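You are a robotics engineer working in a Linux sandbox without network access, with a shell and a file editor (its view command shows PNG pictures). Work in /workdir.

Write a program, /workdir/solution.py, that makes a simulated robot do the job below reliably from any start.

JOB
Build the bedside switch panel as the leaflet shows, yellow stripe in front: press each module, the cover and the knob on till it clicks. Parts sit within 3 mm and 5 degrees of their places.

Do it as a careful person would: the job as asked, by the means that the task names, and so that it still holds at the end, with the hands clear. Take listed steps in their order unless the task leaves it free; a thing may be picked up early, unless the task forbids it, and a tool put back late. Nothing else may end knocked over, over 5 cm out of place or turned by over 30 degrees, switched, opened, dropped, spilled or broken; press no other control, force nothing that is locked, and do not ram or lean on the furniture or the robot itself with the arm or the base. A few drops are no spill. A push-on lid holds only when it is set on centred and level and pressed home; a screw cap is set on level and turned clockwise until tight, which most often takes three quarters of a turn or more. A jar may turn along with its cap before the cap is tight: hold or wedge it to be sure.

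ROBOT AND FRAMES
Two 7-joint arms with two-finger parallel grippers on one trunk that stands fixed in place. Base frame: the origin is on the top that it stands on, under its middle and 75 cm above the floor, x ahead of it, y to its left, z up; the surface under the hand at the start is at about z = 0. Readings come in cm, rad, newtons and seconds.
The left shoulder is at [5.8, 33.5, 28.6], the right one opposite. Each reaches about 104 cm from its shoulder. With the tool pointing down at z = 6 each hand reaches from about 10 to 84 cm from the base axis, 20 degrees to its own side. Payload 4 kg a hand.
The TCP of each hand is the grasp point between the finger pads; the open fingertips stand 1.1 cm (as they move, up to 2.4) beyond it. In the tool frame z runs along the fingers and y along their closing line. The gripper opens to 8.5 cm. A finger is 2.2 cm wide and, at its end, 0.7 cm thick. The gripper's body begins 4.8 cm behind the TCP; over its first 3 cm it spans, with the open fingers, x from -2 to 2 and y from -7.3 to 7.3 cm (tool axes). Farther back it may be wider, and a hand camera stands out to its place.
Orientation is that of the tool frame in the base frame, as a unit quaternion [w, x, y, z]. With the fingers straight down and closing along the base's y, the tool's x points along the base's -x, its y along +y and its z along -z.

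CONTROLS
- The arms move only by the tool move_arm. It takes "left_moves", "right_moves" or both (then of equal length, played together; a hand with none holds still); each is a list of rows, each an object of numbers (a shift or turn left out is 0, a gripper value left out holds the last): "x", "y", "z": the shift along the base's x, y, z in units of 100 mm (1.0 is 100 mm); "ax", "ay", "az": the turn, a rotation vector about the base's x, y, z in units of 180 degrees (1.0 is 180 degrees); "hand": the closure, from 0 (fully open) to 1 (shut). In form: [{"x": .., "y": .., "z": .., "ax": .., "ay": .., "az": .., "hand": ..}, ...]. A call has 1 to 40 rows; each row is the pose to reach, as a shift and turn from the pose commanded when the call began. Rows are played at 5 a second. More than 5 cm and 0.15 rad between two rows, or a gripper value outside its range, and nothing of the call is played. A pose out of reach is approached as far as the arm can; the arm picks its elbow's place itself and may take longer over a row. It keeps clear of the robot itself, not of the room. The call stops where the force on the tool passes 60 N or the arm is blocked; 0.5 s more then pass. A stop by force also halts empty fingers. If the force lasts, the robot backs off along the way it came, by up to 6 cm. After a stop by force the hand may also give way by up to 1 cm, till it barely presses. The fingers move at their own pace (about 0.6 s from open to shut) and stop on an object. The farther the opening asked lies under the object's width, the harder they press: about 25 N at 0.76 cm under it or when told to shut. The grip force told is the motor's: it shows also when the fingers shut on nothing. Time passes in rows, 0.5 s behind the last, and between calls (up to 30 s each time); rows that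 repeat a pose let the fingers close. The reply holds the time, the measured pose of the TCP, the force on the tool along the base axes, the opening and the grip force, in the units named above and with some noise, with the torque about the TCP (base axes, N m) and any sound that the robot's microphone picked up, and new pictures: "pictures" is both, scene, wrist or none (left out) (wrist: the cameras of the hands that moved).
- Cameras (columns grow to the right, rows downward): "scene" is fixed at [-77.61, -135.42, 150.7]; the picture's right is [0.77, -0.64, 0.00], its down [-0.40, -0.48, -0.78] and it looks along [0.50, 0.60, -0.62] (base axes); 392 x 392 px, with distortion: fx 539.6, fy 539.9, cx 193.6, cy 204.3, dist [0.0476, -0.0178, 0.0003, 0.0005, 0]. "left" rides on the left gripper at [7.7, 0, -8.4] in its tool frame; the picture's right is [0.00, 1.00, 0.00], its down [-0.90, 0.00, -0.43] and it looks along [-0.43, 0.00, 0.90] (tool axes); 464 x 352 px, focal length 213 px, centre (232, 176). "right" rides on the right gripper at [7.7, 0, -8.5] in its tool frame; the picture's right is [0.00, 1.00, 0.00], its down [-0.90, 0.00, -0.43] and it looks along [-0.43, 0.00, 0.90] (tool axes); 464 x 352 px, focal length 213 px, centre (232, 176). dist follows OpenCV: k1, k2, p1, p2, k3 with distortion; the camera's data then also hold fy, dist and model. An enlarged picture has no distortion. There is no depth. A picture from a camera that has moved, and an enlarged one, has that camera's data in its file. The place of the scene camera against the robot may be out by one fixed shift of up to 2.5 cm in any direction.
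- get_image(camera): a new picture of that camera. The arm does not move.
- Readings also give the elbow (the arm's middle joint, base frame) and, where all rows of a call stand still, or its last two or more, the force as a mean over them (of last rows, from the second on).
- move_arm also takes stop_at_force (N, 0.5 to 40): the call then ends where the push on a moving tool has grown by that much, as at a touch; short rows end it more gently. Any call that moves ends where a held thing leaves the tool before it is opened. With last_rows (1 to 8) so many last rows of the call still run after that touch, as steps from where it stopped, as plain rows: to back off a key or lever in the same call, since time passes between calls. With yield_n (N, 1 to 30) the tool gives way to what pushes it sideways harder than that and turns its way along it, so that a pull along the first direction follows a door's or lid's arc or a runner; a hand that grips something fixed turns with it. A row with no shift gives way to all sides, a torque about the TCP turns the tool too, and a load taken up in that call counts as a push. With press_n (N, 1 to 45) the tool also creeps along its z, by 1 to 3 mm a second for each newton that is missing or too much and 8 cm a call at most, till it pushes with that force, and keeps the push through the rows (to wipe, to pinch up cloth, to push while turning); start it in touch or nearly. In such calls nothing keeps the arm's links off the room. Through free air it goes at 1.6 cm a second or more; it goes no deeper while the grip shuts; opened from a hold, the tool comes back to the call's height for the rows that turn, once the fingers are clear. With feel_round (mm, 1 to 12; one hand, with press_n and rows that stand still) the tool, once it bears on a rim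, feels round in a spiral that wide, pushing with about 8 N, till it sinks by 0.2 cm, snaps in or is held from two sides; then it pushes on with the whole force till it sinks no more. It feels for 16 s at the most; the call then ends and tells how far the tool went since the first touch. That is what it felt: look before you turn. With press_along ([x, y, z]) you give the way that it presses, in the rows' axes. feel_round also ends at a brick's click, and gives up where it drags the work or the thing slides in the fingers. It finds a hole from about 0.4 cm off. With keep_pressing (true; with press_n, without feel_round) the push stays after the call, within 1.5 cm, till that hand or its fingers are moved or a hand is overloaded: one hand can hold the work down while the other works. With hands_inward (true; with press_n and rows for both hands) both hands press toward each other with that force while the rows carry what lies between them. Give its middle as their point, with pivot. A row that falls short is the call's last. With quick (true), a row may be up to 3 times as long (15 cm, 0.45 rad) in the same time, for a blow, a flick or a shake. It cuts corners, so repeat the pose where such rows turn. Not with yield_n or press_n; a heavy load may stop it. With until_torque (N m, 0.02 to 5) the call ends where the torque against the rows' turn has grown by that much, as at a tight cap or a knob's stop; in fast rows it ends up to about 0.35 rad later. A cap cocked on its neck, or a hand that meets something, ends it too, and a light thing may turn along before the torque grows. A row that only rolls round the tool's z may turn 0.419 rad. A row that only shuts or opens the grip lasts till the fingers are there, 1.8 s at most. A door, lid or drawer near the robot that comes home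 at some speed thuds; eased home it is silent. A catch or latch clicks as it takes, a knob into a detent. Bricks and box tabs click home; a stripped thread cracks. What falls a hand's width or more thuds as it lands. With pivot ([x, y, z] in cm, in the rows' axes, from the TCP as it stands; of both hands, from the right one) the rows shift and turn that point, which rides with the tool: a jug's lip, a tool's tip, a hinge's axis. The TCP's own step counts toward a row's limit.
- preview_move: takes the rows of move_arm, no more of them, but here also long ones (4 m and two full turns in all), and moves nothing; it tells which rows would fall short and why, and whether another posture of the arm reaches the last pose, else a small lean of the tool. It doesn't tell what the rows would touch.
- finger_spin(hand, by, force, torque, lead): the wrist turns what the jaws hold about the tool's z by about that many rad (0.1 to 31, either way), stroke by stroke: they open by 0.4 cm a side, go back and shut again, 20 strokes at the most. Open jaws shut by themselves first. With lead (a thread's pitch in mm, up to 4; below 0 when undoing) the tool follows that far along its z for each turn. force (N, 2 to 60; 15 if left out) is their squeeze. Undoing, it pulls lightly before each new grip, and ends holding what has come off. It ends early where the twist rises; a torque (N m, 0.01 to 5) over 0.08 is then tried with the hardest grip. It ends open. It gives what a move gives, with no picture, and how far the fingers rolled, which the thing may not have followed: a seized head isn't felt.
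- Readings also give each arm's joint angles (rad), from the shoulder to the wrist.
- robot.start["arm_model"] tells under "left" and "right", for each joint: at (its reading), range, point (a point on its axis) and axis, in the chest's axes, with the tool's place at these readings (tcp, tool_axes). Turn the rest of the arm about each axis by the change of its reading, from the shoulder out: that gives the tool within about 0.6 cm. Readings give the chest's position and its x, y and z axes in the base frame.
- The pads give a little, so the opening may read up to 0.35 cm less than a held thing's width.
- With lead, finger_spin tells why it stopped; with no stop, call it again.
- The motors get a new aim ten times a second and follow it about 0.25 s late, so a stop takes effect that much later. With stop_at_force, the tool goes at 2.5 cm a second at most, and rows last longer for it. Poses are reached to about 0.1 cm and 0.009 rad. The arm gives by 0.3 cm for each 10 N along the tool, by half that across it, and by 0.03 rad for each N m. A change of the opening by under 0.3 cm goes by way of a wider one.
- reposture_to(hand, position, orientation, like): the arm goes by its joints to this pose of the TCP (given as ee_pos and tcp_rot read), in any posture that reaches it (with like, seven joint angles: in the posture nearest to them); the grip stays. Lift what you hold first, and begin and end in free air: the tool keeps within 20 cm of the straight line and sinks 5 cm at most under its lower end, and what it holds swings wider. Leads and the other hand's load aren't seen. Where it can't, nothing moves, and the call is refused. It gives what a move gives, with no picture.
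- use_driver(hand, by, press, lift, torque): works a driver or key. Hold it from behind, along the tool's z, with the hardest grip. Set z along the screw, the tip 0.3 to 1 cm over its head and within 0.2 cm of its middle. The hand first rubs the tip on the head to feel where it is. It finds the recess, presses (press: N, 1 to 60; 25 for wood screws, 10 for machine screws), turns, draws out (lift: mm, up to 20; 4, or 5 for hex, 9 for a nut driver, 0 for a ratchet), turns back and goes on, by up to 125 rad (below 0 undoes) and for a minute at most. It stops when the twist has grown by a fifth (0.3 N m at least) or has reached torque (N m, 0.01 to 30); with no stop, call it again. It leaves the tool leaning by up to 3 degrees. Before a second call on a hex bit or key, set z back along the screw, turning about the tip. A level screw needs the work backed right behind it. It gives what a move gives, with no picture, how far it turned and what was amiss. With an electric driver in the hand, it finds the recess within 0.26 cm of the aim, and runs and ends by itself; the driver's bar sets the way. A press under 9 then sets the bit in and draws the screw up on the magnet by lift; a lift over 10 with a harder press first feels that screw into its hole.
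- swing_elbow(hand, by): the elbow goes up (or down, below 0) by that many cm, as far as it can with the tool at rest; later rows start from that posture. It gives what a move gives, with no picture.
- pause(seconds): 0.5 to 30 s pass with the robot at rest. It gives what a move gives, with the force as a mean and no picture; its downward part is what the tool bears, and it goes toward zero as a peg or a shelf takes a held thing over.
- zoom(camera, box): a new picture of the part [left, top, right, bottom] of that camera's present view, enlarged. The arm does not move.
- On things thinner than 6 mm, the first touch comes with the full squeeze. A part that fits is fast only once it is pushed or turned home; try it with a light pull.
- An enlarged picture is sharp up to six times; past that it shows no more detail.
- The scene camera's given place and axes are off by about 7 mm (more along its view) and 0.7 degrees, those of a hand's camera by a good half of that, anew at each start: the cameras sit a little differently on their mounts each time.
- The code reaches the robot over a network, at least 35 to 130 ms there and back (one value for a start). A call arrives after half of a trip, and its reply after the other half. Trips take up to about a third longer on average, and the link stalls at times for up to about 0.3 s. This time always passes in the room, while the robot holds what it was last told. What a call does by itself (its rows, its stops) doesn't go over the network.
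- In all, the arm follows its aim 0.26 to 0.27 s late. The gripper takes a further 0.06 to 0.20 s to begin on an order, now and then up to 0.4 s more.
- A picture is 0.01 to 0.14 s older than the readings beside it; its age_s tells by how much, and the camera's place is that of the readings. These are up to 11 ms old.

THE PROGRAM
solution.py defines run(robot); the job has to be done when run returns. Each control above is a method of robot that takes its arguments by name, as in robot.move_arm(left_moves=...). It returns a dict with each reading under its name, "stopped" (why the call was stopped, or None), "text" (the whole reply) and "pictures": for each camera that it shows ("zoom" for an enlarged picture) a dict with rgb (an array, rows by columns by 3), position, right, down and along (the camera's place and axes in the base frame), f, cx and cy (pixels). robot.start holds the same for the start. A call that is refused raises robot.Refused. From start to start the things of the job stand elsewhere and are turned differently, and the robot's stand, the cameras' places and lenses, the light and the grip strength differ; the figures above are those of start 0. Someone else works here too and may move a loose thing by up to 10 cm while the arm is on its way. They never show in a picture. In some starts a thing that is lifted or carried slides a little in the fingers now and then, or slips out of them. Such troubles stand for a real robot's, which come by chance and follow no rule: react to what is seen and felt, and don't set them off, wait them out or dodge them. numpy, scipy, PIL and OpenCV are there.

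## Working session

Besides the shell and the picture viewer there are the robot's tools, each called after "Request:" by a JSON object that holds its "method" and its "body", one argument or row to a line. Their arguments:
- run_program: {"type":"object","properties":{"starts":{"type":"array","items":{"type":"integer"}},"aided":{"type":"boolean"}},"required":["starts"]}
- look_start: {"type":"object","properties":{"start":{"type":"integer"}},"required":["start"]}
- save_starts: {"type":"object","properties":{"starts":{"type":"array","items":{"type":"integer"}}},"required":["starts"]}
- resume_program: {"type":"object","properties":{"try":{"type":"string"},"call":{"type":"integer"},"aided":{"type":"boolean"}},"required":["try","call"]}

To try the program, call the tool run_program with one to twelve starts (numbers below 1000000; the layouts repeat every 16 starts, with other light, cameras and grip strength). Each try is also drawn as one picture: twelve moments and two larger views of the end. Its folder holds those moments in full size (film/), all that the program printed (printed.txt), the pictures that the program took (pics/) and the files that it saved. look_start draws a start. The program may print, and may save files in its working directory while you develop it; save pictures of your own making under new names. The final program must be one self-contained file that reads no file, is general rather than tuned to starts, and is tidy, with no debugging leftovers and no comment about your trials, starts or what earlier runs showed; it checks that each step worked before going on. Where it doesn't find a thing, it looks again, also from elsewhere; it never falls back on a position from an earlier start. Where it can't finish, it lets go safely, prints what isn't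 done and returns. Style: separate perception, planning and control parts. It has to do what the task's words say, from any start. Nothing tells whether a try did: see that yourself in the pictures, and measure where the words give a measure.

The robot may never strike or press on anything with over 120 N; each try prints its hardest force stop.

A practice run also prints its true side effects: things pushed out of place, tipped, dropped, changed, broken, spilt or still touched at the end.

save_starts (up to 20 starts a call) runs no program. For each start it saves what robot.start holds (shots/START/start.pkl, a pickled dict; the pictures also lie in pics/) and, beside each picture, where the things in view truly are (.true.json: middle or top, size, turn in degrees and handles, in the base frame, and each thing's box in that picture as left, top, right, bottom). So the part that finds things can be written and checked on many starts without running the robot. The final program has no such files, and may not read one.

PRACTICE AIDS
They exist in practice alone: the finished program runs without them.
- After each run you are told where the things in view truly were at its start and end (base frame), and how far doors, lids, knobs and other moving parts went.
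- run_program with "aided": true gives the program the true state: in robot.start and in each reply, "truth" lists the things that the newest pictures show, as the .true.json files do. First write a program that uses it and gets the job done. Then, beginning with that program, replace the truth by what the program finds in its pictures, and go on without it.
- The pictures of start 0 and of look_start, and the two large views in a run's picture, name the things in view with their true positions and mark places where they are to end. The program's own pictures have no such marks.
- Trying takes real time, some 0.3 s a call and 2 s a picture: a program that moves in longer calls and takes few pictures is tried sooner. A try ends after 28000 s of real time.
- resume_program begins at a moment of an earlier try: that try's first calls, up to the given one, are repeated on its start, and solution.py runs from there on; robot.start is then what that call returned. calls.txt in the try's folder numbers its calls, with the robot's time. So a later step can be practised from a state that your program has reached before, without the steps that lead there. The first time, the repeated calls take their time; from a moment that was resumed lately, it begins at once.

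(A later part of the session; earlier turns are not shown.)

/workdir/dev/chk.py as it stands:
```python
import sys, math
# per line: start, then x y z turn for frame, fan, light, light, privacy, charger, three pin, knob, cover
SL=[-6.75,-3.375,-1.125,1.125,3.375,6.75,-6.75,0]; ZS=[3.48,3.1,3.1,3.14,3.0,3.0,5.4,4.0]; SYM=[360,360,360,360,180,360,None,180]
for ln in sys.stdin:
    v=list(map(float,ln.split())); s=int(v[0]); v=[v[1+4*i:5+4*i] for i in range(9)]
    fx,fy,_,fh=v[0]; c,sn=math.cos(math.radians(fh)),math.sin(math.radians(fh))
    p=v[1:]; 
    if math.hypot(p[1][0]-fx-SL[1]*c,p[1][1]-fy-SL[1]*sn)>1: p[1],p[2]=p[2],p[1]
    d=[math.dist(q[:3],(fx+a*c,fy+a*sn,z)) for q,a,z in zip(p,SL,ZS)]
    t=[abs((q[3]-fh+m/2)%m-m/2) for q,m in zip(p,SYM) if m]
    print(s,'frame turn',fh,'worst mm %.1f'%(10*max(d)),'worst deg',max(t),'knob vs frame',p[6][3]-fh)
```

Request:
{"method": "run_program", "body": {
  "starts": [11012,11013,11014,11015,230401,230403,230404,230407,230409,230412,230414,230415]
}}

```text
start 11012: the program ran to its end; ended at 492 s after 244 calls; force stops 0; side effects: none; picture: runs/032_start11012/film.png
truly, at the start (base frame, cm): switch frame middle [20.7, -5.8, 1.8], turned -91.0 degrees; fan module middle [17.0, 17.0, 3.0], turned -90.0 degrees; light module middle [25.1, 15.7, 2.6], turned 12.0 degrees; light module middle [17.0, 27.0, 2.6], turned -90.0 degrees; privacy module middle [26.0, 27.0, 2.6], turned -90.0 degrees; charger module middle [24.5, 22.0, 2.5], turned 137.0 degrees; three pin module middle [17.5, -26.8, 2.5], turned -88.0 degrees; fan knob middle [17.9, -36.8, 1.6], turned -88.0 degrees; cover plate middle [26.7, -31.5, 2.1], turned -88.0 degrees; kettle switch middle [42.8, 13.4, 19.7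], turned to 0.0 degrees (shut 0.0, open 14.0); switch panel leaflet middle [44.1, -32.0, 13.3], turned -89.0 degrees; kettle lid middle [43.4, 23.6, 19.2], turned to -0.0 degrees (shut 0.0, open 80.0); kettle middle [43.2, 20.8, 10.8], turned -93.0 degrees; kettle cord middle [54.2, 10.6, 0.4]; spare socket switch middle [59.1, -50.3, 6.4], turned to 0.0 degrees (shut 0.0, open 14.0); kettle base middle [43.4, 23.5, 1.2], turned -93.0 degrees
truly, at the end (base frame, cm): switch frame middle [20.7, -5.8, 1.8], turned -91.0 degrees; fan module middle [20.8, 0.9, 3.5], turned -91.0 degrees; light module middle [20.7, -2.4, 3.1], turned -91.0 degrees; light module middle [20.7, -4.7, 3.1], turned -91.0 degrees; privacy module middle [20.7, -6.9, 3.1], turned -92.0 degrees; charger module middle [20.6, -9.2, 3.0], turned 89.0 degrees; three pin module middle [20.6, -12.6, 3.0], turned -91.0 degrees; fan knob middle [20.8, 0.9, 5.4], turned -89.0 degrees; cover plate middle [20.7, -5.8, 4.0], turned -91.0 degrees; hair dryer middle [41.0, 67.4, 41.8], turned -89.0 degrees; kettle lid middle [43.4, 23.6, 19.2], turned to -0.0 degrees (shut 0.0, open 80.0); spray trigger middle [46.9, 54.8, 16.7], turned to -0.0 degrees (shut 0.0, open 20.0); coiled cord middle [37.3, 69.1, 26.4]; lid middle [48.5, -67.0, 21.0], turned -80.0 degrees; kettle switch middle [42.8, 13.4, 19.7], turned to 0.0 degrees (shut 0.0, open 14.0); switch panel leaflet middle [44.1, -32.0, 13.3], turned -89.0 degrees
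truly, parts that move: kettle switch turns from 0 (shut) to 14 (open) degrees: 0 at the start, 0 to 0 on the way, 0 at the end; kettle lid turns from 0 (shut) to 80 (open) degrees: -0 at the start, -0 to -0 on the way, -0 at the end; spare socket switch turns from 0 (shut) to 14 (open) degrees: 0 at the start, 0 to 0 on the way, 0 at the end; spray trigger turns from 0 (shut) to 20 (open) degrees: -0 at the start, -0 to -0 on the way, -0 at the end; middle desk drawer slides from 0 (shut) to 350 (open) mm: 0 at the start, 0 to 0 on the way, 0 at the end; left desk drawer slides from 0 (shut) to 350 (open) mm: 0 at the start, 0 to 0 on the way, 0 at the end
Setback: the three pin module slipped out of the fingers.
Setback: the three pin module does not go in.
Setback: the knob does not go in.
The panel is built.

start 11013: the program ran to its end; ended at 478 s after 242 calls; force stops 0; side effects: none; picture: runs/032_start11013/film.png
truly, at the start (base frame, cm): switch frame middle [23.9, -5.5, 1.8], turned 180.0 degrees; fan module middle [17.0, 17.0, 3.0], turned -90.0 degrees; light module middle [25.8, 15.9, 2.6], turned -90.0 degrees; light module middle [17.0, 27.0, 2.6], turned -90.0 degrees; privacy module middle [26.0, 27.0, 2.6], turned -90.0 degrees; charger module middle [24.7, 21.0, 2.5], turned -45.0 degrees; three pin module middle [17.6, -26.4, 2.5], turned -88.0 degrees; fan knob middle [17.9, -36.4, 1.6], turned -88.0 degrees; cover plate middle [26.8, -31.2, 2.1], turned -88.0 degrees; kettle switch middle [42.8, 13.4, 19.7], turned to 0.0 degrees (shut 0.0, open 14.0); kettle lid middle [43.4, 23.6, 19.2], turned to -0.0 degrees (shut 0.0, open 80.0); kettle middle [43.2, 20.8, 10.8], turned -93.0 degrees; switch panel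 leaflet middle [46.2, -32.5, 13.3], turned -90.0 degrees; kettle cord middle [54.2, 10.6, 0.4]; kettle base middle [43.4, 23.5, 1.2], turned -93.0 degrees; kettle plug middle [62.9, 35.9, 7.0], turned -90.0 degrees
truly, at the end (base frame, cm): switch frame middle [21.7, -4.1, 1.8], turned -89.0 degrees; fan module middle [21.6, 2.7, 3.5], turned -89.0 degrees; light module middle [21.7, -0.7, 3.1], turned -89.0 degrees; light module middle [21.7, -3.0, 3.1], turned -89.0 degrees; privacy module middle [21.7, -5.2, 3.1], turned -89.0 degrees; charger module middle [21.7, -7.5, 3.0], turned -89.0 degrees; three pin module middle [21.7, -10.8, 3.0], turned -90.0 degrees; fan knob middle [21.6, 2.7, 5.4], turned -89.0 degrees; cover plate middle [21.7, -4.1, 4.0], turned -89.0 degrees; kettle lid middle [43.4, 23.6, 19.2], turned to -0.0 degrees (shut 0.0, open 80.0); kettle switch middle [42.8, 13.4, 19.7], turned to 0.0 degrees (shut 0.0, open 14.0); lid middle [48.5, -67.0, 21.0], turned -80.0 degrees; switch panel leaflet middle [46.2, -32.5, 13.3], turned -90.0 degrees; kettle middle [43.2, 20.8, 10.8], turned -93.0 degrees; kettle plug middle [62.9, 35.9, 7.0], turned -90.0 degrees; kettle socket switch middle [64.1, 39.8, 7.5], turned to 14.0 degrees (shut 0.0, open 14.0)
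truly, parts that move: kettle switch turns from 0 (shut) to 14 (open) degrees: 0 at the start, 0 to 0 on the way, 0 at the end; kettle lid turns from 0 (shut) to 80 (open) degrees: -0 at the start, -0 to -0 on the way, -0 at the end; kettle socket switch turns from 0 (shut) to 14 (open) degrees: 14 at the start, 14 to 14 on the way, 14 at the end; middle desk drawer slides from 0 (shut) to 350 (open) mm: 0 at the start, 0 to 0 on the way, 0 at the end
Setback: the fan module does not go in.
Setback: the knob does not go in.
The panel is built.

start 11014: the program ran to its end; ended at 453 s after 225 calls; force stops 0; side effects: none; picture: runs/032_start11014/film.png
truly, at the start (base frame, cm): switch frame middle [21.0, 0.0, 1.8], turned -90.0 degrees; fan module middle [17.0, 22.0, 3.0], turned -90.0 degrees; light module middle [26.0, 19.0, 2.6], turned -90.0 degrees; light module middle [17.0, 32.0, 2.6], turned -90.0 degrees; privacy module middle [26.0, 32.0, 2.6], turned -90.0 degrees; charger module middle [26.0, 25.5, 2.5], turned -90.0 degrees; fan knob middle [17.0, -32.0, 1.6], turned -90.0 degrees; cover plate middle [26.0, -27.0, 2.1], turned -90.0 degrees; kettle switch middle [42.8, 18.4, 19.7], turned to 0.0 degrees (shut 0.0, open 14.0); kettle lid middle [43.4, 28.6, 19.2], turned to -0.0 degrees (shut 0.0, open 80.0); switch panel leaflet middle [46.2, -27.5, 13.3], turned -90.0 degrees; kettle middle [43.2, 25.8, 10.8], turned -93.0 degrees; kettle cord middle [54.2, 15.6, 0.4]; cover board middle [21.5, -27.0, 0.8], turned -90.0 degrees; kettle base middle [43.4, 28.5, 1.2], turned -93.0 degrees; spare socket switch middle [59.1, -45.3, 6.4], turned to 0.0 degrees (shut 0.0, open 14.0)
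truly, at the end (base frame, cm): switch frame middle [21.0, 0.0, 1.8], turned -90.0 degrees; fan module middle [21.0, 6.7, 3.5], turned -90.0 degrees; light module middle [21.0, 3.4, 3.1], turned -89.0 degrees; light module middle [21.0, 1.1, 3.2], turned -89.0 degrees; privacy module middle [21.0, -1.1, 3.1], turned -90.0 degrees; charger module middle [21.0, -3.4, 3.0], turned -90.0 degrees; three pin module middle [21.0, -6.8, 3.0], turned -91.0 degrees; fan knob middle [21.0, 6.7, 5.4], turned -90.0 degrees; cover plate middle [21.0, 0.0, 4.0], turned -90.0 degrees; kettle lid middle [43.4, 28.6, 19.2], turned to -0.0 degrees (shut 0.0, open 80.0); lid middle [48.5, -62.0, 21.0], turned -80.0 degrees; hair dryer middle [41.0, 72.4, 41.8], turned -89.0 degrees; kettle switch middle [42.8, 18.4, 19.7], turned to 0.0 degrees (shut 0.0, open 14.0); spray trigger middle [43.7, 58.8, 16.7], turned to -0.0 degrees (shut 0.0, open 20.0); switch panel leaflet middle [46.2, -27.5, 13.3], turned -90.0 degrees; coiled cord middle [37.4, 74.1, 26.4]
truly, parts that move: kettle switch turns from 0 (shut) to 14 (open) degrees: 0 at the start, 0 to 0 on the way, 0 at the end; kettle lid turns from 0 (shut) to 80 (open) degrees: -0 at the start, -0 to -0 on the way, -0 at the end; spare socket switch turns from 0 (shut) to 14 (open) degrees: 0 at the start, 0 to 0 on the way, 0 at the end; spray trigger turns from 0 (shut) to 20 (open) degrees: -0 at the start, -0 to -0 on the way, -0 at the end; middle desk drawer slides from 0 (shut) to 350 (open) mm: 0 at the start, 0 to 0 on the way, 0 at the end; left desk drawer slides from 0 (shut) to 350 (open) mm: 0 at the start, 0 to 0 on the way, 0 at the end
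Setback: the light module does not go in.
Setback: the cover does not go in.
The panel is built.

start 11015: the program ran to its end; ended at 500 s after 228 calls; force stops 0; side effects: none; picture: runs/032_start11015/film.png
truly, at the start (base frame, cm): switch frame middle [24.5, -10.7, 1.8], turned -91.0 degrees; fan module middle [23.1, 14.0, 3.0], turned -80.0 degrees; light module middle [31.0, 9.0, 2.6], turned -90.0 degrees; light module middle [21.2, 21.4, 2.6], turned -178.0 degrees; privacy module middle [30.0, 22.5, 2.6], turned -49.0 degrees; charger module middle [29.7, 14.9, 2.5], turned -62.0 degrees; three pin module middle [22.0, -32.0, 2.5], turned -90.0 degrees; fan knob middle [22.0, -42.0, 1.6], turned -90.0 degrees; cover plate middle [31.0, -37.0, 2.1], turned -90.0 degrees; kettle switch middle [47.8, 8.4, 19.7], turned to 0.0 degrees (shut 0.0, open 14.0); kettle lid middle [48.4, 18.6, 19.2], turned to -0.0 degrees (shut 0.0, open 80.0); kettle middle [48.2, 15.8, 10.8], turned -93.0 degrees; switch panel leaflet middle [47.7, -36.7, 13.3], turned -88.0 degrees; kettle base middle [48.4, 18.5, 1.2], turned -93.0 degrees; kettle cord middle [59.2, 5.6, 0.4]; module board middle [26.5, 15.5, 0.4], turned -90.0 degrees
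truly, at the end (base frame, cm): switch frame middle [24.5, -10.7, 1.8], turned -91.0 degrees; fan module middle [24.6, -3.9, 3.5], turned -91.0 degrees; light module middle [24.6, -7.3, 3.1], turned -91.0 degrees; light module middle [24.6, -9.6, 3.1], turned -91.0 degrees; privacy module middle [24.5, -11.8, 3.1], turned -91.0 degrees; charger module middle [24.4, -14.1, 3.0], turned -91.0 degrees; three pin module middle [24.4, -17.4, 3.0], turned -91.0 degrees; fan knob middle [24.6, -3.9, 5.4], turned -91.0 degrees; cover plate middle [24.5, -10.7, 4.0], turned -91.0 degrees; hair dryer middle [46.0, 62.4, 41.8], turned -89.0 degrees; coiled cord middle [42.3, 64.1, 26.4]; spray trigger middle [49.1, 49.4, 16.7], turned to -0.0 degrees (shut 0.0, open 20.0); kettle lid middle [48.4, 18.6, 19.2], turned to -0.0 degrees (shut 0.0, open 80.0); switch panel leaflet middle [47.7, -36.7, 13.3], turned -88.0 degrees; spray bottle middle [46.9, 49.0, 10.3], turned -168.0 degrees; kettle switch middle [47.8, 8.4, 19.7], turned to 0.0 degrees (shut 0.0, open 14.0)
truly, parts that move: kettle switch turns from 0 (shut) to 14 (open) degrees: 0 at the start, 0 to 0 on the way, 0 at the end; kettle lid turns from 0 (shut) to 80 (open) degrees: -0 at the start, -0 to -0 on the way, -0 at the end; spray trigger turns from 0 (shut) to 20 (open) degrees: -0 at the start, -0 to -0 on the way, -0 at the end
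Setback: the light module is no longer where it was.
The panel is built.

start 230401: the program ran to its end; ended at 593 s after 264 calls; force stops 0; side effects: none; picture: runs/032_start230401/film.png
truly, at the start (base frame, cm): switch frame middle [19.2, 8.8, 1.8], turned -85.0 degrees; fan module middle [18.1, 32.9, 3.0], turned -166.0 degrees; light module middle [26.0, 29.0, 2.6], turned -90.0 degrees; light module middle [17.0, 42.0, 2.6], turned -90.0 degrees; privacy module middle [26.0, 42.0, 2.6], turned -90.0 degrees; charger module middle [26.0, 35.5, 2.5], turned -90.0 degrees; three pin module middle [17.0, -12.0, 2.5], turned -90.0 degrees; cover plate middle [26.0, -17.0, 2.1], turned -90.0 degrees; kettle lid middle [43.4, 38.6, 19.2], turned to -0.0 degrees (shut 0.0, open 80.0); spray trigger middle [41.9, 70.3, 16.7], turned to -0.0 degrees (shut 0.0, open 20.0); kettle plug middle [62.9, 50.9, 7.0], turned -90.0 degrees; kettle switch middle [42.8, 28.4, 19.7], turned to 0.0 degrees (shut 0.0, open 14.0); kettle socket switch middle [64.1, 54.8, 7.5], turned to 14.0 degrees (shut 0.0, open 14.0); glass middle [35.5, 54.4, 5.0], turned -70.0 degrees; kettle middle [43.2, 35.8, 10.8], turned -93.0 degrees; spray bottle middle [39.7, 69.6, 10.3], turned -164.0 degrees
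truly, at the end (base frame, cm): switch frame middle [19.2, 8.8, 1.8], turned -85.0 degrees; fan module middle [18.6, 15.5, 3.5], turned -85.0 degrees; light module middle [19.0, 12.2, 3.1], turned -84.0 degrees; light module middle [19.1, 9.9, 3.1], turned -84.0 degrees; privacy module middle [19.3, 7.7, 3.1], turned -84.0 degrees; charger module middle [19.5, 5.5, 3.0], turned 95.0 degrees; three pin module middle [19.8, 2.1, 3.0], turned -84.0 degrees; fan knob middle [18.6, 15.5, 5.4], turned -85.0 degrees; cover plate middle [19.2, 8.8, 4.0], turned -85.0 degrees; kettle lid middle [43.4, 38.6, 19.2], turned to -0.0 degrees (shut 0.0, open 80.0); lid middle [48.5, -52.0, 21.0], turned -80.0 degrees; kettle switch middle [42.8, 28.4, 19.7], turned to 0.0 degrees (shut 0.0, open 14.0); lid middle [48.0, -63.0, 21.0], turned -110.0 degrees; kettle middle [43.2, 35.8, 10.8], turned -93.0 degrees; still water bottle middle [48.5, -52.0, 10.7], turned -80.0 degrees; spray trigger middle [41.9, 70.3, 16.7], turned to -0.0 degrees (shut 0.0, open 20.0)
truly, parts that move: kettle lid turns from 0 (shut) to 80 (open) degrees: -0 at the start, -0 to -0 on the way, -0 at the end; spray trigger turns from 0 (shut) to 20 (open) degrees: -0 at the start, -0 to -0 on the way, -0 at the end; kettle switch turns from 0 (shut) to 14 (open) degrees: 0 at the start, 0 to 0 on the way, 0 at the end; kettle socket switch turns from 0 (shut) to 14 (open) degrees: 14 at the start, 14 to 14 on the way, 14 at the end; middle desk drawer slides from 0 (shut) to 350 (open) mm: 0 at the start, 0 to 0 on the way, 0 at the end; left desk drawer slides from 0 (shut) to 350 (open) mm: 0 at the start, 0 to 0 on the way, 0 at the end
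Setback: the privacy module is no longer where it was.
Setback: the right arm has no way.
Setback: the right arm has no way.
The panel is built.

start 230403: the program ran to its end; ended at 512 s after 254 calls; force stops 0; side effects: none; picture: runs/032_start230403/film.png
truly, at the start (base frame, cm): switch frame middle [23.7, 5.6, 1.8], turned -164.0 degrees; fan module middle [22.0, 32.0, 3.0], turned -90.0 degrees; light module middle [31.0, 29.0, 2.6], turned -90.0 degrees; light module middle [22.0, 42.0, 2.6], turned -90.0 degrees; privacy module middle [29.5, 41.2, 2.6], turned -63.0 degrees; charger module middle [31.0, 35.5, 2.5], turned -90.0 degrees; three pin module middle [22.0, -12.0, 2.5], turned -90.0 degrees; fan knob middle [22.0, -22.0, 1.6], turned -90.0 degrees; cover plate middle [31.0, -17.0, 2.1], turned -90.0 degrees; kettle lid middle [48.4, 38.6, 19.2], turned to -0.0 degrees (shut 0.0, open 80.0); kettle switch middle [47.8, 28.4, 19.7], turned to 0.0 degrees (shut 0.0, open 14.0); kettle middle [48.2, 35.8, 10.8], turned -93.0 degrees; switch panel leaflet middle [51.2, -17.5, 13.3], turned -90.0 degrees; glass middle [40.5, 54.4, 5.0], turned -70.0 degrees; spray trigger middle [43.7, 69.3, 16.7], turned to -0.0 degrees (shut 0.0, open 20.0); kettle base middle [48.3, 38.5, 1.2], turned -93.0 degrees
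truly, at the end (base frame, cm): switch frame middle [24.1, 9.5, 1.8], turned -90.0 degrees; fan module middle [24.1, 16.3, 3.5], turned -90.0 degrees; light module middle [24.1, 12.9, 3.1], turned -90.0 degrees; light module middle [24.1, 10.7, 3.1], turned -90.0 degrees; privacy module middle [24.1, 8.4, 3.1], turned -90.0 degrees; charger module middle [24.1, 6.2, 3.0], turned -90.0 degrees; three pin module middle [24.1, 2.8, 3.0], turned -90.0 degrees; fan knob middle [24.1, 16.3, 5.4], turned -91.0 degrees; cover plate middle [24.1, 9.5, 4.0], turned -90.0 degrees; kettle lid middle [48.4, 38.6, 19.2], turned to -0.0 degrees (shut 0.0, open 80.0); kettle switch middle [47.8, 28.4, 19.7], turned to 0.0 degrees (shut 0.0, open 14.0); lid middle [53.5, -52.0, 21.0], turned -80.0 degrees; lid middle [53.0, -63.0, 21.0], turned -110.0 degrees; kettle middle [48.2, 35.8, 10.8], turned -93.0 degrees; still water bottle middle [53.5, -52.0, 10.7], turned -80.0 degrees; spray trigger middle [43.7, 69.3, 16.7], turned to -0.0 degrees (shut 0.0, open 20.0)
truly, parts that move: kettle lid turns from 0 (shut) to 80 (open) degrees: -0 at the start, -0 to -0 on the way, -0 at the end; kettle switch turns from 0 (shut) to 14 (open) degrees: 0 at the start, 0 to 0 on the way, 0 at the end; spray trigger turns from 0 (shut) to 20 (open) degrees: -0 at the start, -0 to -0 on the way, -0 at the end; middle desk drawer slides from 0 (shut) to 350 (open) mm: 0 at the start, 0 to 0 on the way, 0 at the end; left desk drawer slides from 0 (shut) to 350 (open) mm: 0 at the start, 0 to 0 on the way, 0 at the end
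Setback: the frame did not come along.
Setback: the fingers met something at the frame.
Setback: the light module is no longer where it was.
Setback: the privacy module does not go in.
The panel is built.

start 230404: the program ran to its end; ended at 475 s after 229 calls; force stops 0; side effects: none; picture: runs/032_start230404/film.png
truly, at the start (base frame, cm): switch frame middle [20.7, -5.8, 1.8], turned -91.0 degrees; fan module middle [17.0, 17.0, 3.0], turned -90.0 degrees; light module middle [25.1, 15.7, 2.6], turned 12.0 degrees; light module middle [17.0, 27.0, 2.6], turned -90.0 degrees; privacy module middle [26.0, 27.0, 2.6], turned -90.0 degrees; charger module middle [24.5, 22.0, 2.5], turned 137.0 degrees; three pin module middle [17.5, -26.8, 2.5], turned -88.0 degrees; fan knob middle [17.9, -36.8, 1.6], turned -88.0 degrees; cover plate middle [26.7, -31.5, 2.1], turned -88.0 degrees; kettle switch middle [42.8, 13.4, 19.7], turned to 0.0 degrees (shut 0.0, open 14.0); kettle lid middle [43.4, 23.6, 19.2], turned to -0.0 degrees (shut 0.0, open 80.0); kettle middle [43.2, 20.8, 10.8], turned -93.0 degrees; switch panel leaflet middle [44.1, -32.0, 13.3], turned -89.0 degrees; kettle base middle [43.4, 23.5, 1.2], turned -93.0 degrees; kettle cord middle [54.2, 10.6, 0.4]; spare socket switch middle [59.1, -50.3, 6.4], turned to 0.0 degrees (shut 0.0, open 14.0)
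truly, at the end (base frame, cm): switch frame middle [20.7, -5.8, 1.8], turned -91.0 degrees; fan module middle [20.8, 0.9, 3.5], turned -91.0 degrees; light module middle [20.8, -2.4, 3.1], turned -90.0 degrees; light module middle [20.8, -4.7, 3.2], turned -90.0 degrees; privacy module middle [20.7, -6.9, 3.1], turned -91.0 degrees; charger module middle [20.6, -9.2, 3.0], turned 89.0 degrees; three pin module middle [20.6, -12.6, 3.0], turned -91.0 degrees; fan knob middle [20.8, 0.9, 5.4], turned -89.0 degrees; cover plate middle [20.7, -5.8, 4.0], turned -91.0 degrees; hair dryer middle [41.0, 67.4, 41.8], turned -89.0 degrees; kettle lid middle [43.4, 23.6, 19.2], turned to -0.0 degrees (shut 0.0, open 80.0); spray trigger middle [46.9, 54.8, 16.7], turned to -0.0 degrees (shut 0.0, open 20.0); coiled cord middle [37.3, 69.1, 26.4]; kettle switch middle [42.8, 13.4, 19.7], turned to 0.0 degrees (shut 0.0, open 14.0); lid middle [48.5, -67.0, 21.0], turned -80.0 degrees; switch panel leaflet middle [44.1, -32.0, 13.3], turned -89.0 degrees
truly, parts that move: kettle switch turns from 0 (shut) to 14 (open) degrees: 0 at the start, 0 to 0 on the way, 0 at the end; kettle lid turns from 0 (shut) to 80 (open) degrees: -0 at the start, -0 to -0 on the way, -0 at the end; spare socket switch turns from 0 (shut) to 14 (open) degrees: 0 at the start, 0 to 0 on the way, 0 at the end; spray trigger turns from 0 (shut) to 20 (open) degrees: -0 at the start, -0 to -0 on the way, -0 at the end; middle desk drawer slides from 0 (shut) to 350 (open) mm: 0 at the start, 0 to 0 on the way, 0 at the end; left desk drawer slides from 0 (shut) to 350 (open) mm: 0 at the start, 0 to 0 on the way, 0 at the end
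Setback: the privacy module does not go in.
Setback: the knob does not go in.
The panel is built.

start 230407: the program ran to its end; ended at 503 s after 247 calls; force stops 0; side effects: none; picture: runs/032_start230407/film.png
truly, at the start (base frame, cm): switch frame middle [24.5, -10.7, 1.8], turned -91.0 degrees; fan module middle [23.1, 14.0, 3.0], turned -80.0 degrees; light module middle [31.0, 9.0, 2.6], turned -90.0 degrees; light module middle [21.2, 21.4, 2.6], turned -178.0 degrees; privacy module middle [30.0, 22.5, 2.6], turned -49.0 degrees; charger module middle [29.7, 14.9, 2.5], turned -62.0 degrees; three pin module middle [22.0, -32.0, 2.5], turned -90.0 degrees; fan knob middle [22.0, -42.0, 1.6], turned -90.0 degrees; cover plate middle [31.0, -37.0, 2.1], turned -90.0 degrees; kettle switch middle [47.8, 8.4, 19.7], turned to 0.0 degrees (shut 0.0, open 14.0); switch panel leaflet middle [47.7, -36.7, 13.3], turned -88.0 degrees; kettle lid middle [48.4, 18.6, 19.2], turned to -0.0 degrees (shut 0.0, open 80.0); kettle middle [48.2, 15.8, 10.8], turned -93.0 degrees; module board middle [26.5, 15.5, 0.4], turned -90.0 degrees; mug middle [26.0, -54.5, 4.3], turned -125.0 degrees; cover board middle [26.5, -37.0, 0.8], turned -90.0 degrees
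truly, at the end (base frame, cm): switch frame middle [24.5, -10.7, 1.8], turned -91.0 degrees; fan module middle [24.7, -3.9, 3.5], turned -91.0 degrees; light module middle [24.6, -7.3, 3.1], turned -91.0 degrees; light module middle [24.5, -9.6, 3.1], turned -91.0 degrees; privacy module middle [24.5, -11.8, 3.1], turned -91.0 degrees; charger module middle [24.4, -14.1, 3.0], turned -91.0 degrees; three pin module middle [24.4, -17.4, 3.0], turned -91.0 degrees; fan knob middle [24.7, -3.9, 5.4], turned -91.0 degrees; cover plate middle [24.5, -10.7, 4.0], turned -91.0 degrees; coiled cord middle [42.3, 64.1, 26.4]; spray trigger middle [49.1, 49.4, 16.7], turned to -0.0 degrees (shut 0.0, open 20.0); kettle lid middle [48.4, 18.6, 19.2], turned to -0.0 degrees (shut 0.0, open 80.0); switch panel leaflet middle [47.7, -36.7, 13.3], turned -88.0 degrees; spray bottle middle [46.9, 49.0, 10.3], turned -168.0 degrees; kettle switch middle [47.8, 8.4, 19.7], turned to 0.0 degrees (shut 0.0, open 14.0); glass middle [40.5, 34.4, 5.0], turned -70.0 degrees
truly, parts that move: kettle switch turns from 0 (shut) to 14 (open) degrees: 0 at the start, 0 to 0 on the way, 0 at the end; kettle lid turns from 0 (shut) to 80 (open) degrees: -0 at the start, -0 to -0 on the way, -0 at the end; spray trigger turns from 0 (shut) to 20 (open) degrees: -0 at the start, -0 to -0 on the way, -0 at the end; middle desk drawer slides from 0 (shut) to 350 (open) mm: 0 at the start, 0 to 0 on the way, 0 at the end; left desk drawer slides from 0 (shut) to 350 (open) mm: 0 at the start, 0 to 0 on the way, 0 at the end
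Setback: the fan module does not go in.
Setback: the light module does not go in.
Setback: the cover does not go in.
The panel is built.

start 230409: the program ran to its end; ended at 497 s after 239 calls; force stops 0; side effects: none; picture: runs/032_start230409/film.png
truly, at the start (base frame, cm): switch frame middle [27.0, 4.0, 1.8], turned 10.0 degrees; fan module middle [23.3, 25.9, 3.0], turned -176.0 degrees; light module middle [31.0, 24.0, 2.6], turned -90.0 degrees; light module middle [22.0, 37.0, 2.6], turned -90.0 degrees; privacy module middle [31.0, 37.0, 2.6], turned -90.0 degrees; charger module middle [31.0, 30.5, 2.5], turned -90.0 degrees; three pin module middle [22.0, -17.0, 2.5], turned -90.0 degrees; cover plate middle [31.0, -22.0, 2.1], turned -90.0 degrees; kettle switch middle [47.8, 23.4, 19.7], turned to 0.0 degrees (shut 0.0, open 14.0); kettle lid middle [48.4, 33.6, 19.2], turned to -0.0 degrees (shut 0.0, open 80.0); switch panel leaflet middle [51.2, -22.5, 13.3], turned -90.0 degrees; kettle middle [48.2, 30.8, 10.8], turned -93.0 degrees; cover board middle [26.5, -22.0, 0.8], turned -90.0 degrees; kettle base middle [48.4, 33.5, 1.2], turned -93.0 degrees; module board middle [26.5, 30.5, 0.4], turned -90.0 degrees; kettle cord middle [59.2, 20.6, 0.4]
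truly, at the end (base frame, cm): switch frame middle [26.8, 5.0, 1.8], turned -90.0 degrees; fan module middle [26.8, 11.8, 3.5], turned -90.0 degrees; light module middle [26.7, 8.4, 3.1], turned -90.0 degrees; light module middle [26.8, 6.1, 3.1], turned -89.0 degrees; privacy module middle [26.8, 3.9, 3.1], turned -90.0 degrees; charger module middle [26.8, 1.6, 3.0], turned -91.0 degrees; three pin module middle [26.8, -1.7, 3.0], turned -90.0 degrees; fan knob middle [26.8, 11.8, 5.4], turned -90.0 degrees; cover plate middle [26.8, 5.0, 4.0], turned -90.0 degrees; kettle lid middle [48.4, 33.6, 19.2], turned to -0.0 degrees (shut 0.0, open 80.0); kettle switch middle [47.8, 23.4, 19.7], turned to 0.0 degrees (shut 0.0, open 14.0); lid middle [53.5, -57.0, 21.0], turned -80.0 degrees; spray trigger middle [51.6, 63.2, 16.7], turned to -0.0 degrees (shut 0.0, open 20.0); kettle middle [48.2, 30.8, 10.8], turned -93.0 degrees; lid middle [53.0, -68.0, 21.0], turned -110.0 degrees; hair dryer middle [46.0, 77.4, 41.8], turned -89.0 degrees
truly, parts that move: kettle switch turns from 0 (shut) to 14 (open) degrees: 0 at the start, 0 to 0 on the way, 0 at the end; kettle lid turns from 0 (shut) to 80 (open) degrees: -0 at the start, -0 to -0 on the way, -0 at the end; spray trigger turns from 0 (shut) to 20 (open) degrees: -0 at the start, -0 to -0 on the way, -0 at the end; middle desk drawer slides from 0 (shut) to 350 (open) mm: 0 at the start, 0 to 0 on the way, 0 at the end; left desk drawer slides from 0 (shut) to 350 (open) mm: 0 at the start, 0 to 0 on the way, 0 at the end
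Setback: the privacy module does not go in.
Setback: the knob does not go in.
The panel is built.

start 230412: the program ran to its end; ended at 508 s after 241 calls; force stops 0; side effects: none; picture: runs/032_start230412/film.png
truly, at the start (base frame, cm): switch frame middle [19.8, -1.0, 1.8], turned 4.0 degrees; fan module middle [21.7, 20.1, 3.0], turned 106.0 degrees; light module middle [29.6, 20.6, 2.6], turned 32.0 degrees; light module middle [22.0, 32.0, 2.6], turned -90.0 degrees; privacy module middle [31.0, 32.0, 2.6], turned -90.0 degrees; charger module middle [31.0, 25.5, 2.5], turned -90.0 degrees; three pin module middle [22.6, -20.8, 2.5], turned -89.0 degrees; fan knob middle [22.8, -30.8, 1.6], turned -89.0 degrees; cover plate middle [31.7, -25.6, 2.1], turned -89.0 degrees; kettle switch middle [47.8, 18.4, 19.7], turned to 0.0 degrees (shut 0.0, open 14.0); kettle lid middle [48.4, 28.6, 19.2], turned to -0.0 degrees (shut 0.0, open 80.0); switch panel leaflet middle [51.2, -27.5, 13.3], turned -90.0 degrees; kettle middle [48.2, 25.8, 10.8], turned -93.0 degrees; kettle base middle [48.4, 28.5, 1.2], turned -93.0 degrees; spare socket switch middle [64.1, -45.3, 6.4], turned to 0.0 degrees (shut 0.0, open 14.0); cover board middle [27.2, -25.7, 0.8], turned -89.0 degrees
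truly, at the end (base frame, cm): switch frame middle [21.0, 1.1, 1.8], turned -90.0 degrees; fan module middle [21.0, 7.8, 3.5], turned -90.0 degrees; light module middle [21.0, 2.2, 3.1], turned -90.0 degrees; light module middle [21.0, 4.4, 3.1], turned -89.0 degrees; privacy module middle [21.0, -0.1, 3.1], turned -91.0 degrees; charger module middle [21.0, -2.3, 3.0], turned -90.0 degrees; three pin module middle [21.0, -5.7, 3.0], turned -90.0 degrees; fan knob middle [21.0, 7.8, 5.4], turned -89.0 degrees; cover plate middle [21.0, 1.1, 4.0], turned -90.0 degrees; kettle lid middle [48.4, 28.6, 19.2], turned to -0.0 degrees (shut 0.0, open 80.0); hair dryer middle [46.0, 72.4, 41.8], turned -89.0 degrees; kettle switch middle [47.8, 18.4, 19.7], turned to 0.0 degrees (shut 0.0, open 14.0); lid middle [53.5, -62.0, 21.0], turned -80.0 degrees; coiled cord middle [42.4, 74.1, 26.4]; switch panel leaflet middle [51.2, -27.5, 13.3], turned -90.0 degrees; kettle middle [48.2, 25.8, 10.8], turned -93.0 degrees
truly, parts that move: kettle switch turns from 0 (shut) to 14 (open) degrees: 0 at the start, 0 to 0 on the way, 0 at the end; kettle lid turns from 0 (shut) to 80 (open) degrees: -0 at the start, -0 to -0 on the way, -0 at the end; spare socket switch turns from 0 (shut) to 14 (open) degrees: 0 at the start, 0 to 0 on the way, 0 at the end; middle desk drawer slides from 0 (shut) to 350 (open) mm: 0 at the start, 0 to 0 on the way, 0 at the end; left desk drawer slides from 0 (shut) to 350 (open) mm: 0 at the start, 0 to 0 on the way, 0 at the end
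Setback: the privacy module does not go in.
Setback: the knob does not go in.
The panel is built.

start 230414: the program ran to its end; ended at 639 s after 275 calls; force stops 0; side effects: none; picture: runs/032_start230414/film.png
truly, at the start (base frame, cm): switch frame middle [21.0, 10.0, 1.8], turned -90.0 degrees; fan module middle [17.0, 32.0, 3.0], turned -90.0 degrees; light module middle [26.0, 29.0, 2.6], turned -90.0 degrees; light module middle [17.0, 42.0, 2.6], turned -90.0 degrees; privacy module middle [26.0, 42.0, 2.6], turned -90.0 degrees; charger module middle [26.0, 35.5, 2.5], turned -90.0 degrees; three pin module middle [17.0, -12.0, 2.5], turned -90.0 degrees; fan knob middle [17.0, -22.0, 1.6], turned -90.0 degrees; cover plate middle [26.0, -17.0, 2.1], turned -90.0 degrees; kettle lid middle [43.4, 38.6, 19.2], turned to -0.0 degrees (shut 0.0, open 80.0); kettle switch middle [42.8, 28.4, 19.7], turned to 0.0 degrees (shut 0.0, open 14.0); kettle middle [43.2, 35.8, 10.8], turned -93.0 degrees; switch panel leaflet middle [46.5, -17.3, 13.3], turned -90.0 degrees; spray trigger middle [41.1, 69.6, 16.7], turned to -0.0 degrees (shut 0.0, open 20.0); glass middle [35.5, 54.4, 5.0], turned -70.0 degrees; kettle base middle [43.4, 38.5, 1.2], turned -93.0 degrees
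truly, at the end (base frame, cm): switch frame middle [21.0, 10.0, 1.8], turned -90.0 degrees; fan module middle [21.0, 16.8, 3.5], turned -90.0 degrees; light module middle [21.1, 13.4, 3.1], turned -90.0 degrees; light module middle [21.0, 11.1, 3.2], turned -90.0 degrees; privacy module middle [21.0, 8.9, 3.2], turned -90.0 degrees; charger module middle [21.0, 6.6, 3.0], turned 90.0 degrees; three pin module middle [21.0, 3.3, 3.0], turned -90.0 degrees; fan knob middle [21.0, 16.8, 5.4], turned -91.0 degrees; cover plate middle [21.0, 10.0, 4.0], turned -90.0 degrees; kettle lid middle [43.4, 38.6, 19.2], turned to -0.0 degrees (shut 0.0, open 80.0); lid middle [48.5, -52.0, 21.0], turned -80.0 degrees; kettle switch middle [42.8, 28.4, 19.7], turned to 0.0 degrees (shut 0.0, open 14.0); lid middle [48.0, -63.0, 21.0], turned -110.0 degrees; kettle middle [43.2, 35.8, 10.8], turned -93.0 degrees; still water bottle middle [48.5, -52.0, 10.7], turned -80.0 degrees; spray trigger middle [41.1, 69.6, 16.7], turned to -0.0 degrees (shut 0.0, open 20.0)
truly, parts that move: kettle lid turns from 0 (shut) to 80 (open) degrees: -0 at the start, -0 to -0 on the way, -0 at the end; kettle switch turns from 0 (shut) to 14 (open) degrees: 0 at the start, 0 to 0 on the way, 0 at the end; spray trigger turns from 0 (shut) to 20 (open) degrees: -0 at the start, -0 to -0 on the way, -0 at the end; middle desk drawer slides from 0 (shut) to 350 (open) mm: 0 at the start, 0 to 0 on the way, 0 at the end; left desk drawer slides from 0 (shut) to 350 (open) mm: 0 at the start, 0 to 0 on the way, 0 at the end
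Setback: the fan module is no longer where it was.
Setback: the privacy module does not go in.
The panel is built.

start 230415: the program ran to its end; ended at 530 s after 247 calls; force stops 0; side effects: none; picture: runs/032_start230415/film.png
truly, at the start (base frame, cm): switch frame middle [14.4, -5.9, 1.8], turned 92.0 degrees; fan module middle [23.7, 17.4, 3.0], turned -150.0 degrees; light module middle [31.0, 14.0, 2.6], turned -90.0 degrees; light module middle [22.0, 27.0, 2.6], turned -90.0 degrees; privacy module middle [31.0, 27.0, 2.6], turned -90.0 degrees; charger module middle [30.1, 21.5, 2.5], turned 26.0 degrees; three pin module middle [22.0, -27.0, 2.5], turned -90.0 degrees; fan knob middle [22.0, -37.0, 1.6], turned -90.0 degrees; cover plate middle [31.0, -32.0, 2.1], turned -90.0 degrees; kettle switch middle [47.8, 13.4, 19.7], turned to 0.0 degrees (shut 0.0, open 14.0); kettle lid middle [48.4, 23.6, 19.2], turned to -0.0 degrees (shut 0.0, open 80.0); switch panel leaflet middle [51.2, -32.5, 13.3], turned -90.0 degrees; kettle middle [48.2, 20.8, 10.8], turned -93.0 degrees; cover board middle [26.5, -32.0, 0.8], turned -90.0 degrees; module board middle [26.5, 20.5, 0.4], turned -90.0 degrees; kettle base middle [48.4, 23.5, 1.2], turned -93.0 degrees
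truly, at the end (base frame, cm): switch frame middle [21.3, -5.0, 1.8], turned -90.0 degrees; fan module middle [21.3, 1.7, 3.5], turned -90.0 degrees; light module middle [21.3, -1.6, 3.1], turned -90.0 degrees; light module middle [21.3, -3.9, 3.1], turned -90.0 degrees; privacy module middle [21.3, -6.1, 3.1], turned -90.0 degrees; charger module middle [21.3, -8.4, 3.0], turned -90.0 degrees; three pin module middle [21.3, -11.8, 3.0], turned -90.0 degrees; fan knob middle [21.3, 1.7, 5.4], turned -90.0 degrees; cover plate middle [21.3, -5.0, 4.0], turned -90.0 degrees; hair dryer middle [46.0, 67.4, 41.8], turned -89.0 degrees; kettle lid middle [48.4, 23.6, 19.2], turned to -0.0 degrees (shut 0.0, open 80.0); coiled cord middle [42.3, 69.1, 26.4]; kettle switch middle [47.8, 13.4, 19.7], turned to 0.0 degrees (shut 0.0, open 14.0); lid middle [53.5, -67.0, 21.0], turned -80.0 degrees; switch panel leaflet middle [51.2, -32.5, 13.3], turned -90.0 degrees; glass middle [40.5, 39.4, 5.0], turned -70.0 degrees
truly, parts that move: kettle switch turns from 0 (shut) to 14 (open) degrees: 0 at the start, 0 to 0 on the way, 0 at the end; kettle lid turns from 0 (shut) to 80 (open) degrees: -0 at the start, -0 to -0 on the way, -0 at the end; spray trigger turns from 0 (shut) to 20 (open) degrees: -0 at the start, -0 to -0 on the way, -0 at the end; middle desk drawer slides from 0 (shut) to 350 (open) mm: 0 at the start, 0 to 0 on the way, 0 at the end; left desk drawer slides from 0 (shut) to 350 (open) mm: 0 at the start, 0 to 0 on the way, 0 at the end
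Setback: the cover slipped out of the fingers.
The panel is built.
```

```bash
cd /workdir/dev; python3 chk.py <<'E'
11012 20.7 -5.8 1.8 -91  20.8 0.9 3.5 -91  20.7 -2.4 3.1 -91  20.7 -4.7 3.1 -91  20.7 -6.9 3.1 -92  20.6 -9.2 3.0 89  20.6 -12.6 3.0 -91  20.8 0.9 5.4 -89  20.7 -5.8 4.0 -91
11013 21.7 -4.1 1.8 -89  21.6 2.7 3.5 -89  21.7 -0.7 3.1 -89  21.7 -3.0 3.1 -89  21.7 -5.2 3.1 -89  21.7 -7.5 3.0 -89  21.7 -10.8 3.0 -90  21.6 2.7 5.4 -89  21.7 -4.1 4.0 -89
11014 21.0 0.0 1.8 -90  21.0 6.7 3.5 -90  21.0 3.4 3.1 -89  21.0 1.1 3.2 -89  21.0 -1.1 3.1 -90  21.0 -3.4 3.0 -90  21.0 -6.8 3.0 -91  21.0 6.7 5.4 -90  21.0 0.0 4.0 -90
11015 24.5 -10.7 1.8 -91  24.6 -3.9 3.5 -91  24.6 -7.3 3.1 -91  24.6 -9.6 3.1 -91  24.5 -11.8 3.1 -91  24.4 -14.1 3.0 -91  24.4 -17.4 3.0 -91  24.6 -3.9 5.4 -91  24.5 -10.7 4.0 -91
230401 19.2 8.8 1.8 -85  18.6 15.5 3.5 -85  19.0 12.2 3.1 -84  19.1 9.9 3.1 -84  19.3 7.7 3.1 -84  19.5 5.5 3.0 95  19.8 2.1 3.0 -84  18.6 15.5 5.4 -85  19.2 8.8 4.0 -85
230403 24.1 9.5 1.8 -90  24.1 16.3 3.5 -90  24.1 12.9 3.1 -90  24.1 10.7 3.1 -90  24.1 8.4 3.1 -90  24.1 6.2 3.0 -90  24.1 2.8 3.0 -90  24.1 16.3 5.4 -91  24.1 9.5 4.0 -90
230404 20.7 -5.8 1.8 -91  20.8 0.9 3.5 -91  20.8 -2.4 3.1 -90  20.8 -4.7 3.2 -90  20.7 -6.9 3.1 -91  20.6 -9.2 3.0 89  20.6 -12.6 3.0 -91  20.8 0.9 5.4 -89  20.7 -5.8 4.0 -91
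230407 24.5 -10.7 1.8 -91  24.7 -3.9 3.5 -91  24.6 -7.3 3.1 -91  24.5 -9.6 3.1 -91  24.5 -11.8 3.1 -91  24.4 -14.1 3.0 -91  24.4 -17.4 3.0 -91  24.7 -3.9 5.4 -91  24.5 -10.7 4.0 -91
230409 26.8 5.0 1.8 -90  26.8 11.8 3.5 -90  26.7 8.4 3.1 -90  26.8 6.1 3.1 -89  26.8 3.9 3.1 -90  26.8 1.6 3.0 -91  26.8 -1.7 3.0 -90  26.8 11.8 5.4 -90  26.8 5.0 4.0 -90
230412 21.0 1.1 1.8 -90  21.0 7.8 3.5 -90  21.0 2.2 3.1 -90  21.0 4.4 3.1 -89  21.0 -0.1 3.1 -91  21.0 -2.3 3.0 -90  21.0 -5.7 3.0 -90  21.0 7.8 5.4 -89  21.0 1.1 4.0 -90
230414 21.0 10.0 1.8 -90  21.0 16.8 3.5 -90  21.1 13.4 3.1 -90  21.0 11.1 3.2 -90  21.0 8.9 3.2 -90  21.0 6.6 3.0 90  21.0 3.3 3.0 -90  21.0 16.8 5.4 -91  21.0 10.0 4.0 -90
230415 21.3 -5.0 1.8 -90  21.3 1.7 3.5 -90  21.3 -1.6 3.1 -90  21.3 -3.9 3.1 -90  21.3 -6.1 3.1 -90  21.3 -8.4 3.0 -90  21.3 -11.8 3.0 -90  21.3 1.7 5.4 -90  21.3 -5.0 4.0 -90
E
cd /workdir; cat runs/028_*/printed.txt runs/032_*/printed.txt | sed -E 's/the (fan|light|privacy|charger|three pin) module|the cover|the knob/PART/' | sort | uniq -c | sort -rn
for p in "slipped" "does not go in" "no longer"; do echo "$p: $(grep -l "$p" runs/028_*/printed.txt runs/032_*/printed.txt | wc -l) tries"; done
python3 - <<'E'
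import glob,cv2,numpy as np
ims=[]
for d in sorted(glob.glob('/workdir/runs/032_*')):
    fs=sorted(glob.glob(d+'/pics/*zoom.png')); im=cv2.resize(cv2.imread(fs[-2]),(348,264)); im=np.clip(im*1.3,0,255).astype(np.uint8)
    cv2.putText(im,d.split('start')[1],(4,18),0,0.6,(0,255,255),2); ims.append(im)
cv2.imwrite('/workdir/view/end_032.png',np.vstack([np.hstack(ims[i:i+4]) for i in range(0,12,4)]))
E
md5sum solution.py runs/032_start230415/solution.py
```

```text
11012 frame turn -91.0 worst mm 0.6 worst deg 1.0 knob vs frame 2.0
11013 frame turn -89.0 worst mm 1.3 worst deg 1.0 knob vs frame 0.0
11014 frame turn -90.0 worst mm 1.0 worst deg 1.0 knob vs frame 0.0
11015 frame turn -91.0 worst mm 0.8 worst deg 0.0 knob vs frame 0.0
230401 frame turn -85.0 worst mm 1.0 worst deg 1.0 knob vs frame 0.0
230403 frame turn -90.0 worst mm 0.8 worst deg 0.0 knob vs frame -1.0
230404 frame turn -91.0 worst mm 1.3 worst deg 1.0 knob vs frame 2.0
230407 frame turn -91.0 worst mm 1.0 worst deg 0.0 knob vs frame 0.0
230409 frame turn -90.0 worst mm 1.0 worst deg 1.0 knob vs frame 0.0
230412 frame turn -90.0 worst mm 0.9 worst deg 1.0 knob vs frame 1.0
230414 frame turn -90.0 worst mm 1.0 worst deg 0.0 knob vs frame -1.0
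230415 frame turn -90.0 worst mm 0.5 worst deg 0.0 knob vs frame 0.0
     25 Setback: PART does not go in.
     24 The panel is built.
      8 Setback: PART is no longer where it was.
      5 Setback: PART slipped out of the fingers.
      2 Setback: the right arm has no way.
      1 Setback: the frame did not come along.
      1 Setback: the fingers met something at the frame.
slipped: 5 tries
does not go in: 15 tries
no longer: 8 tries
7b81087419a81695cadb051a4dd19a00  solution.py
7b81087419a81695cadb051a4dd19a00  runs/032_start230415/solution.py
```

View /workdir/view/end_032.png

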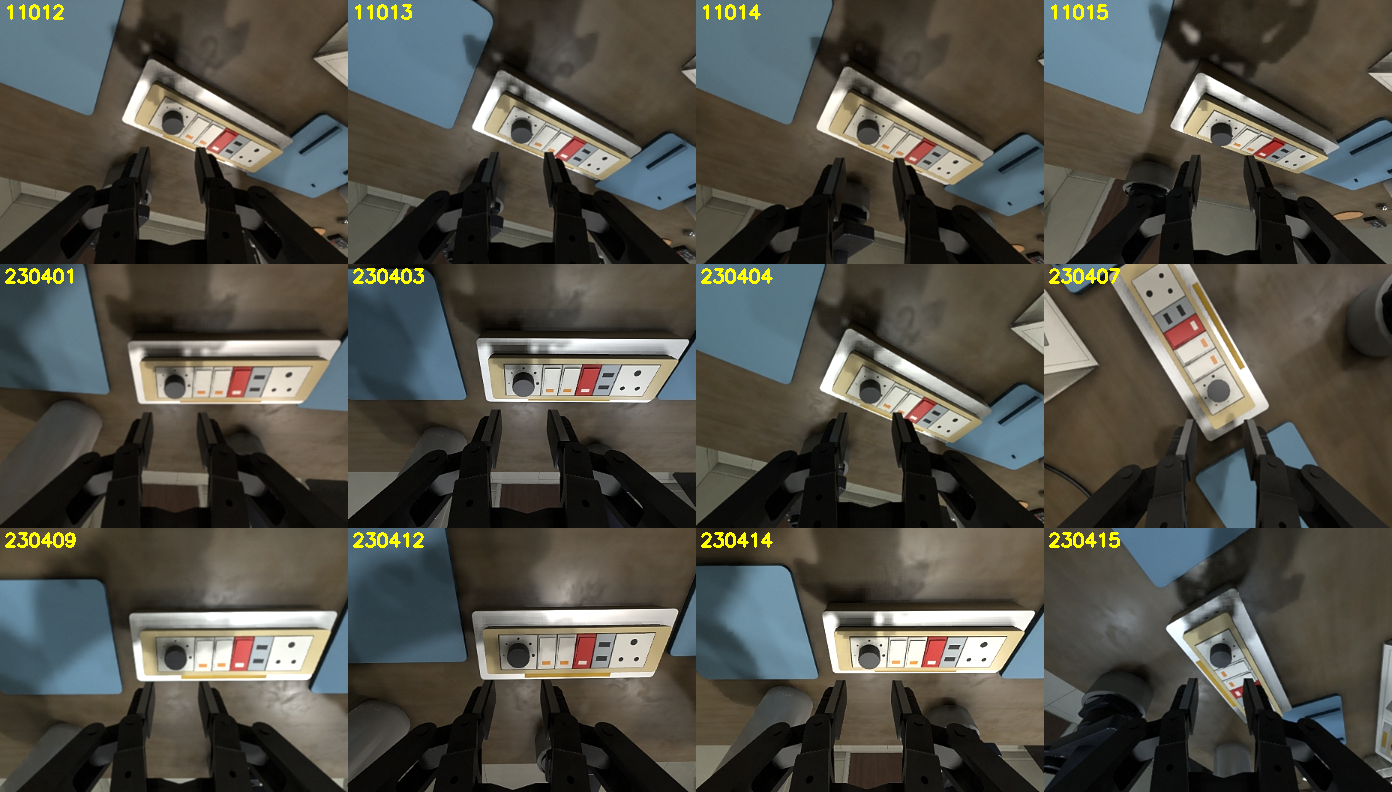

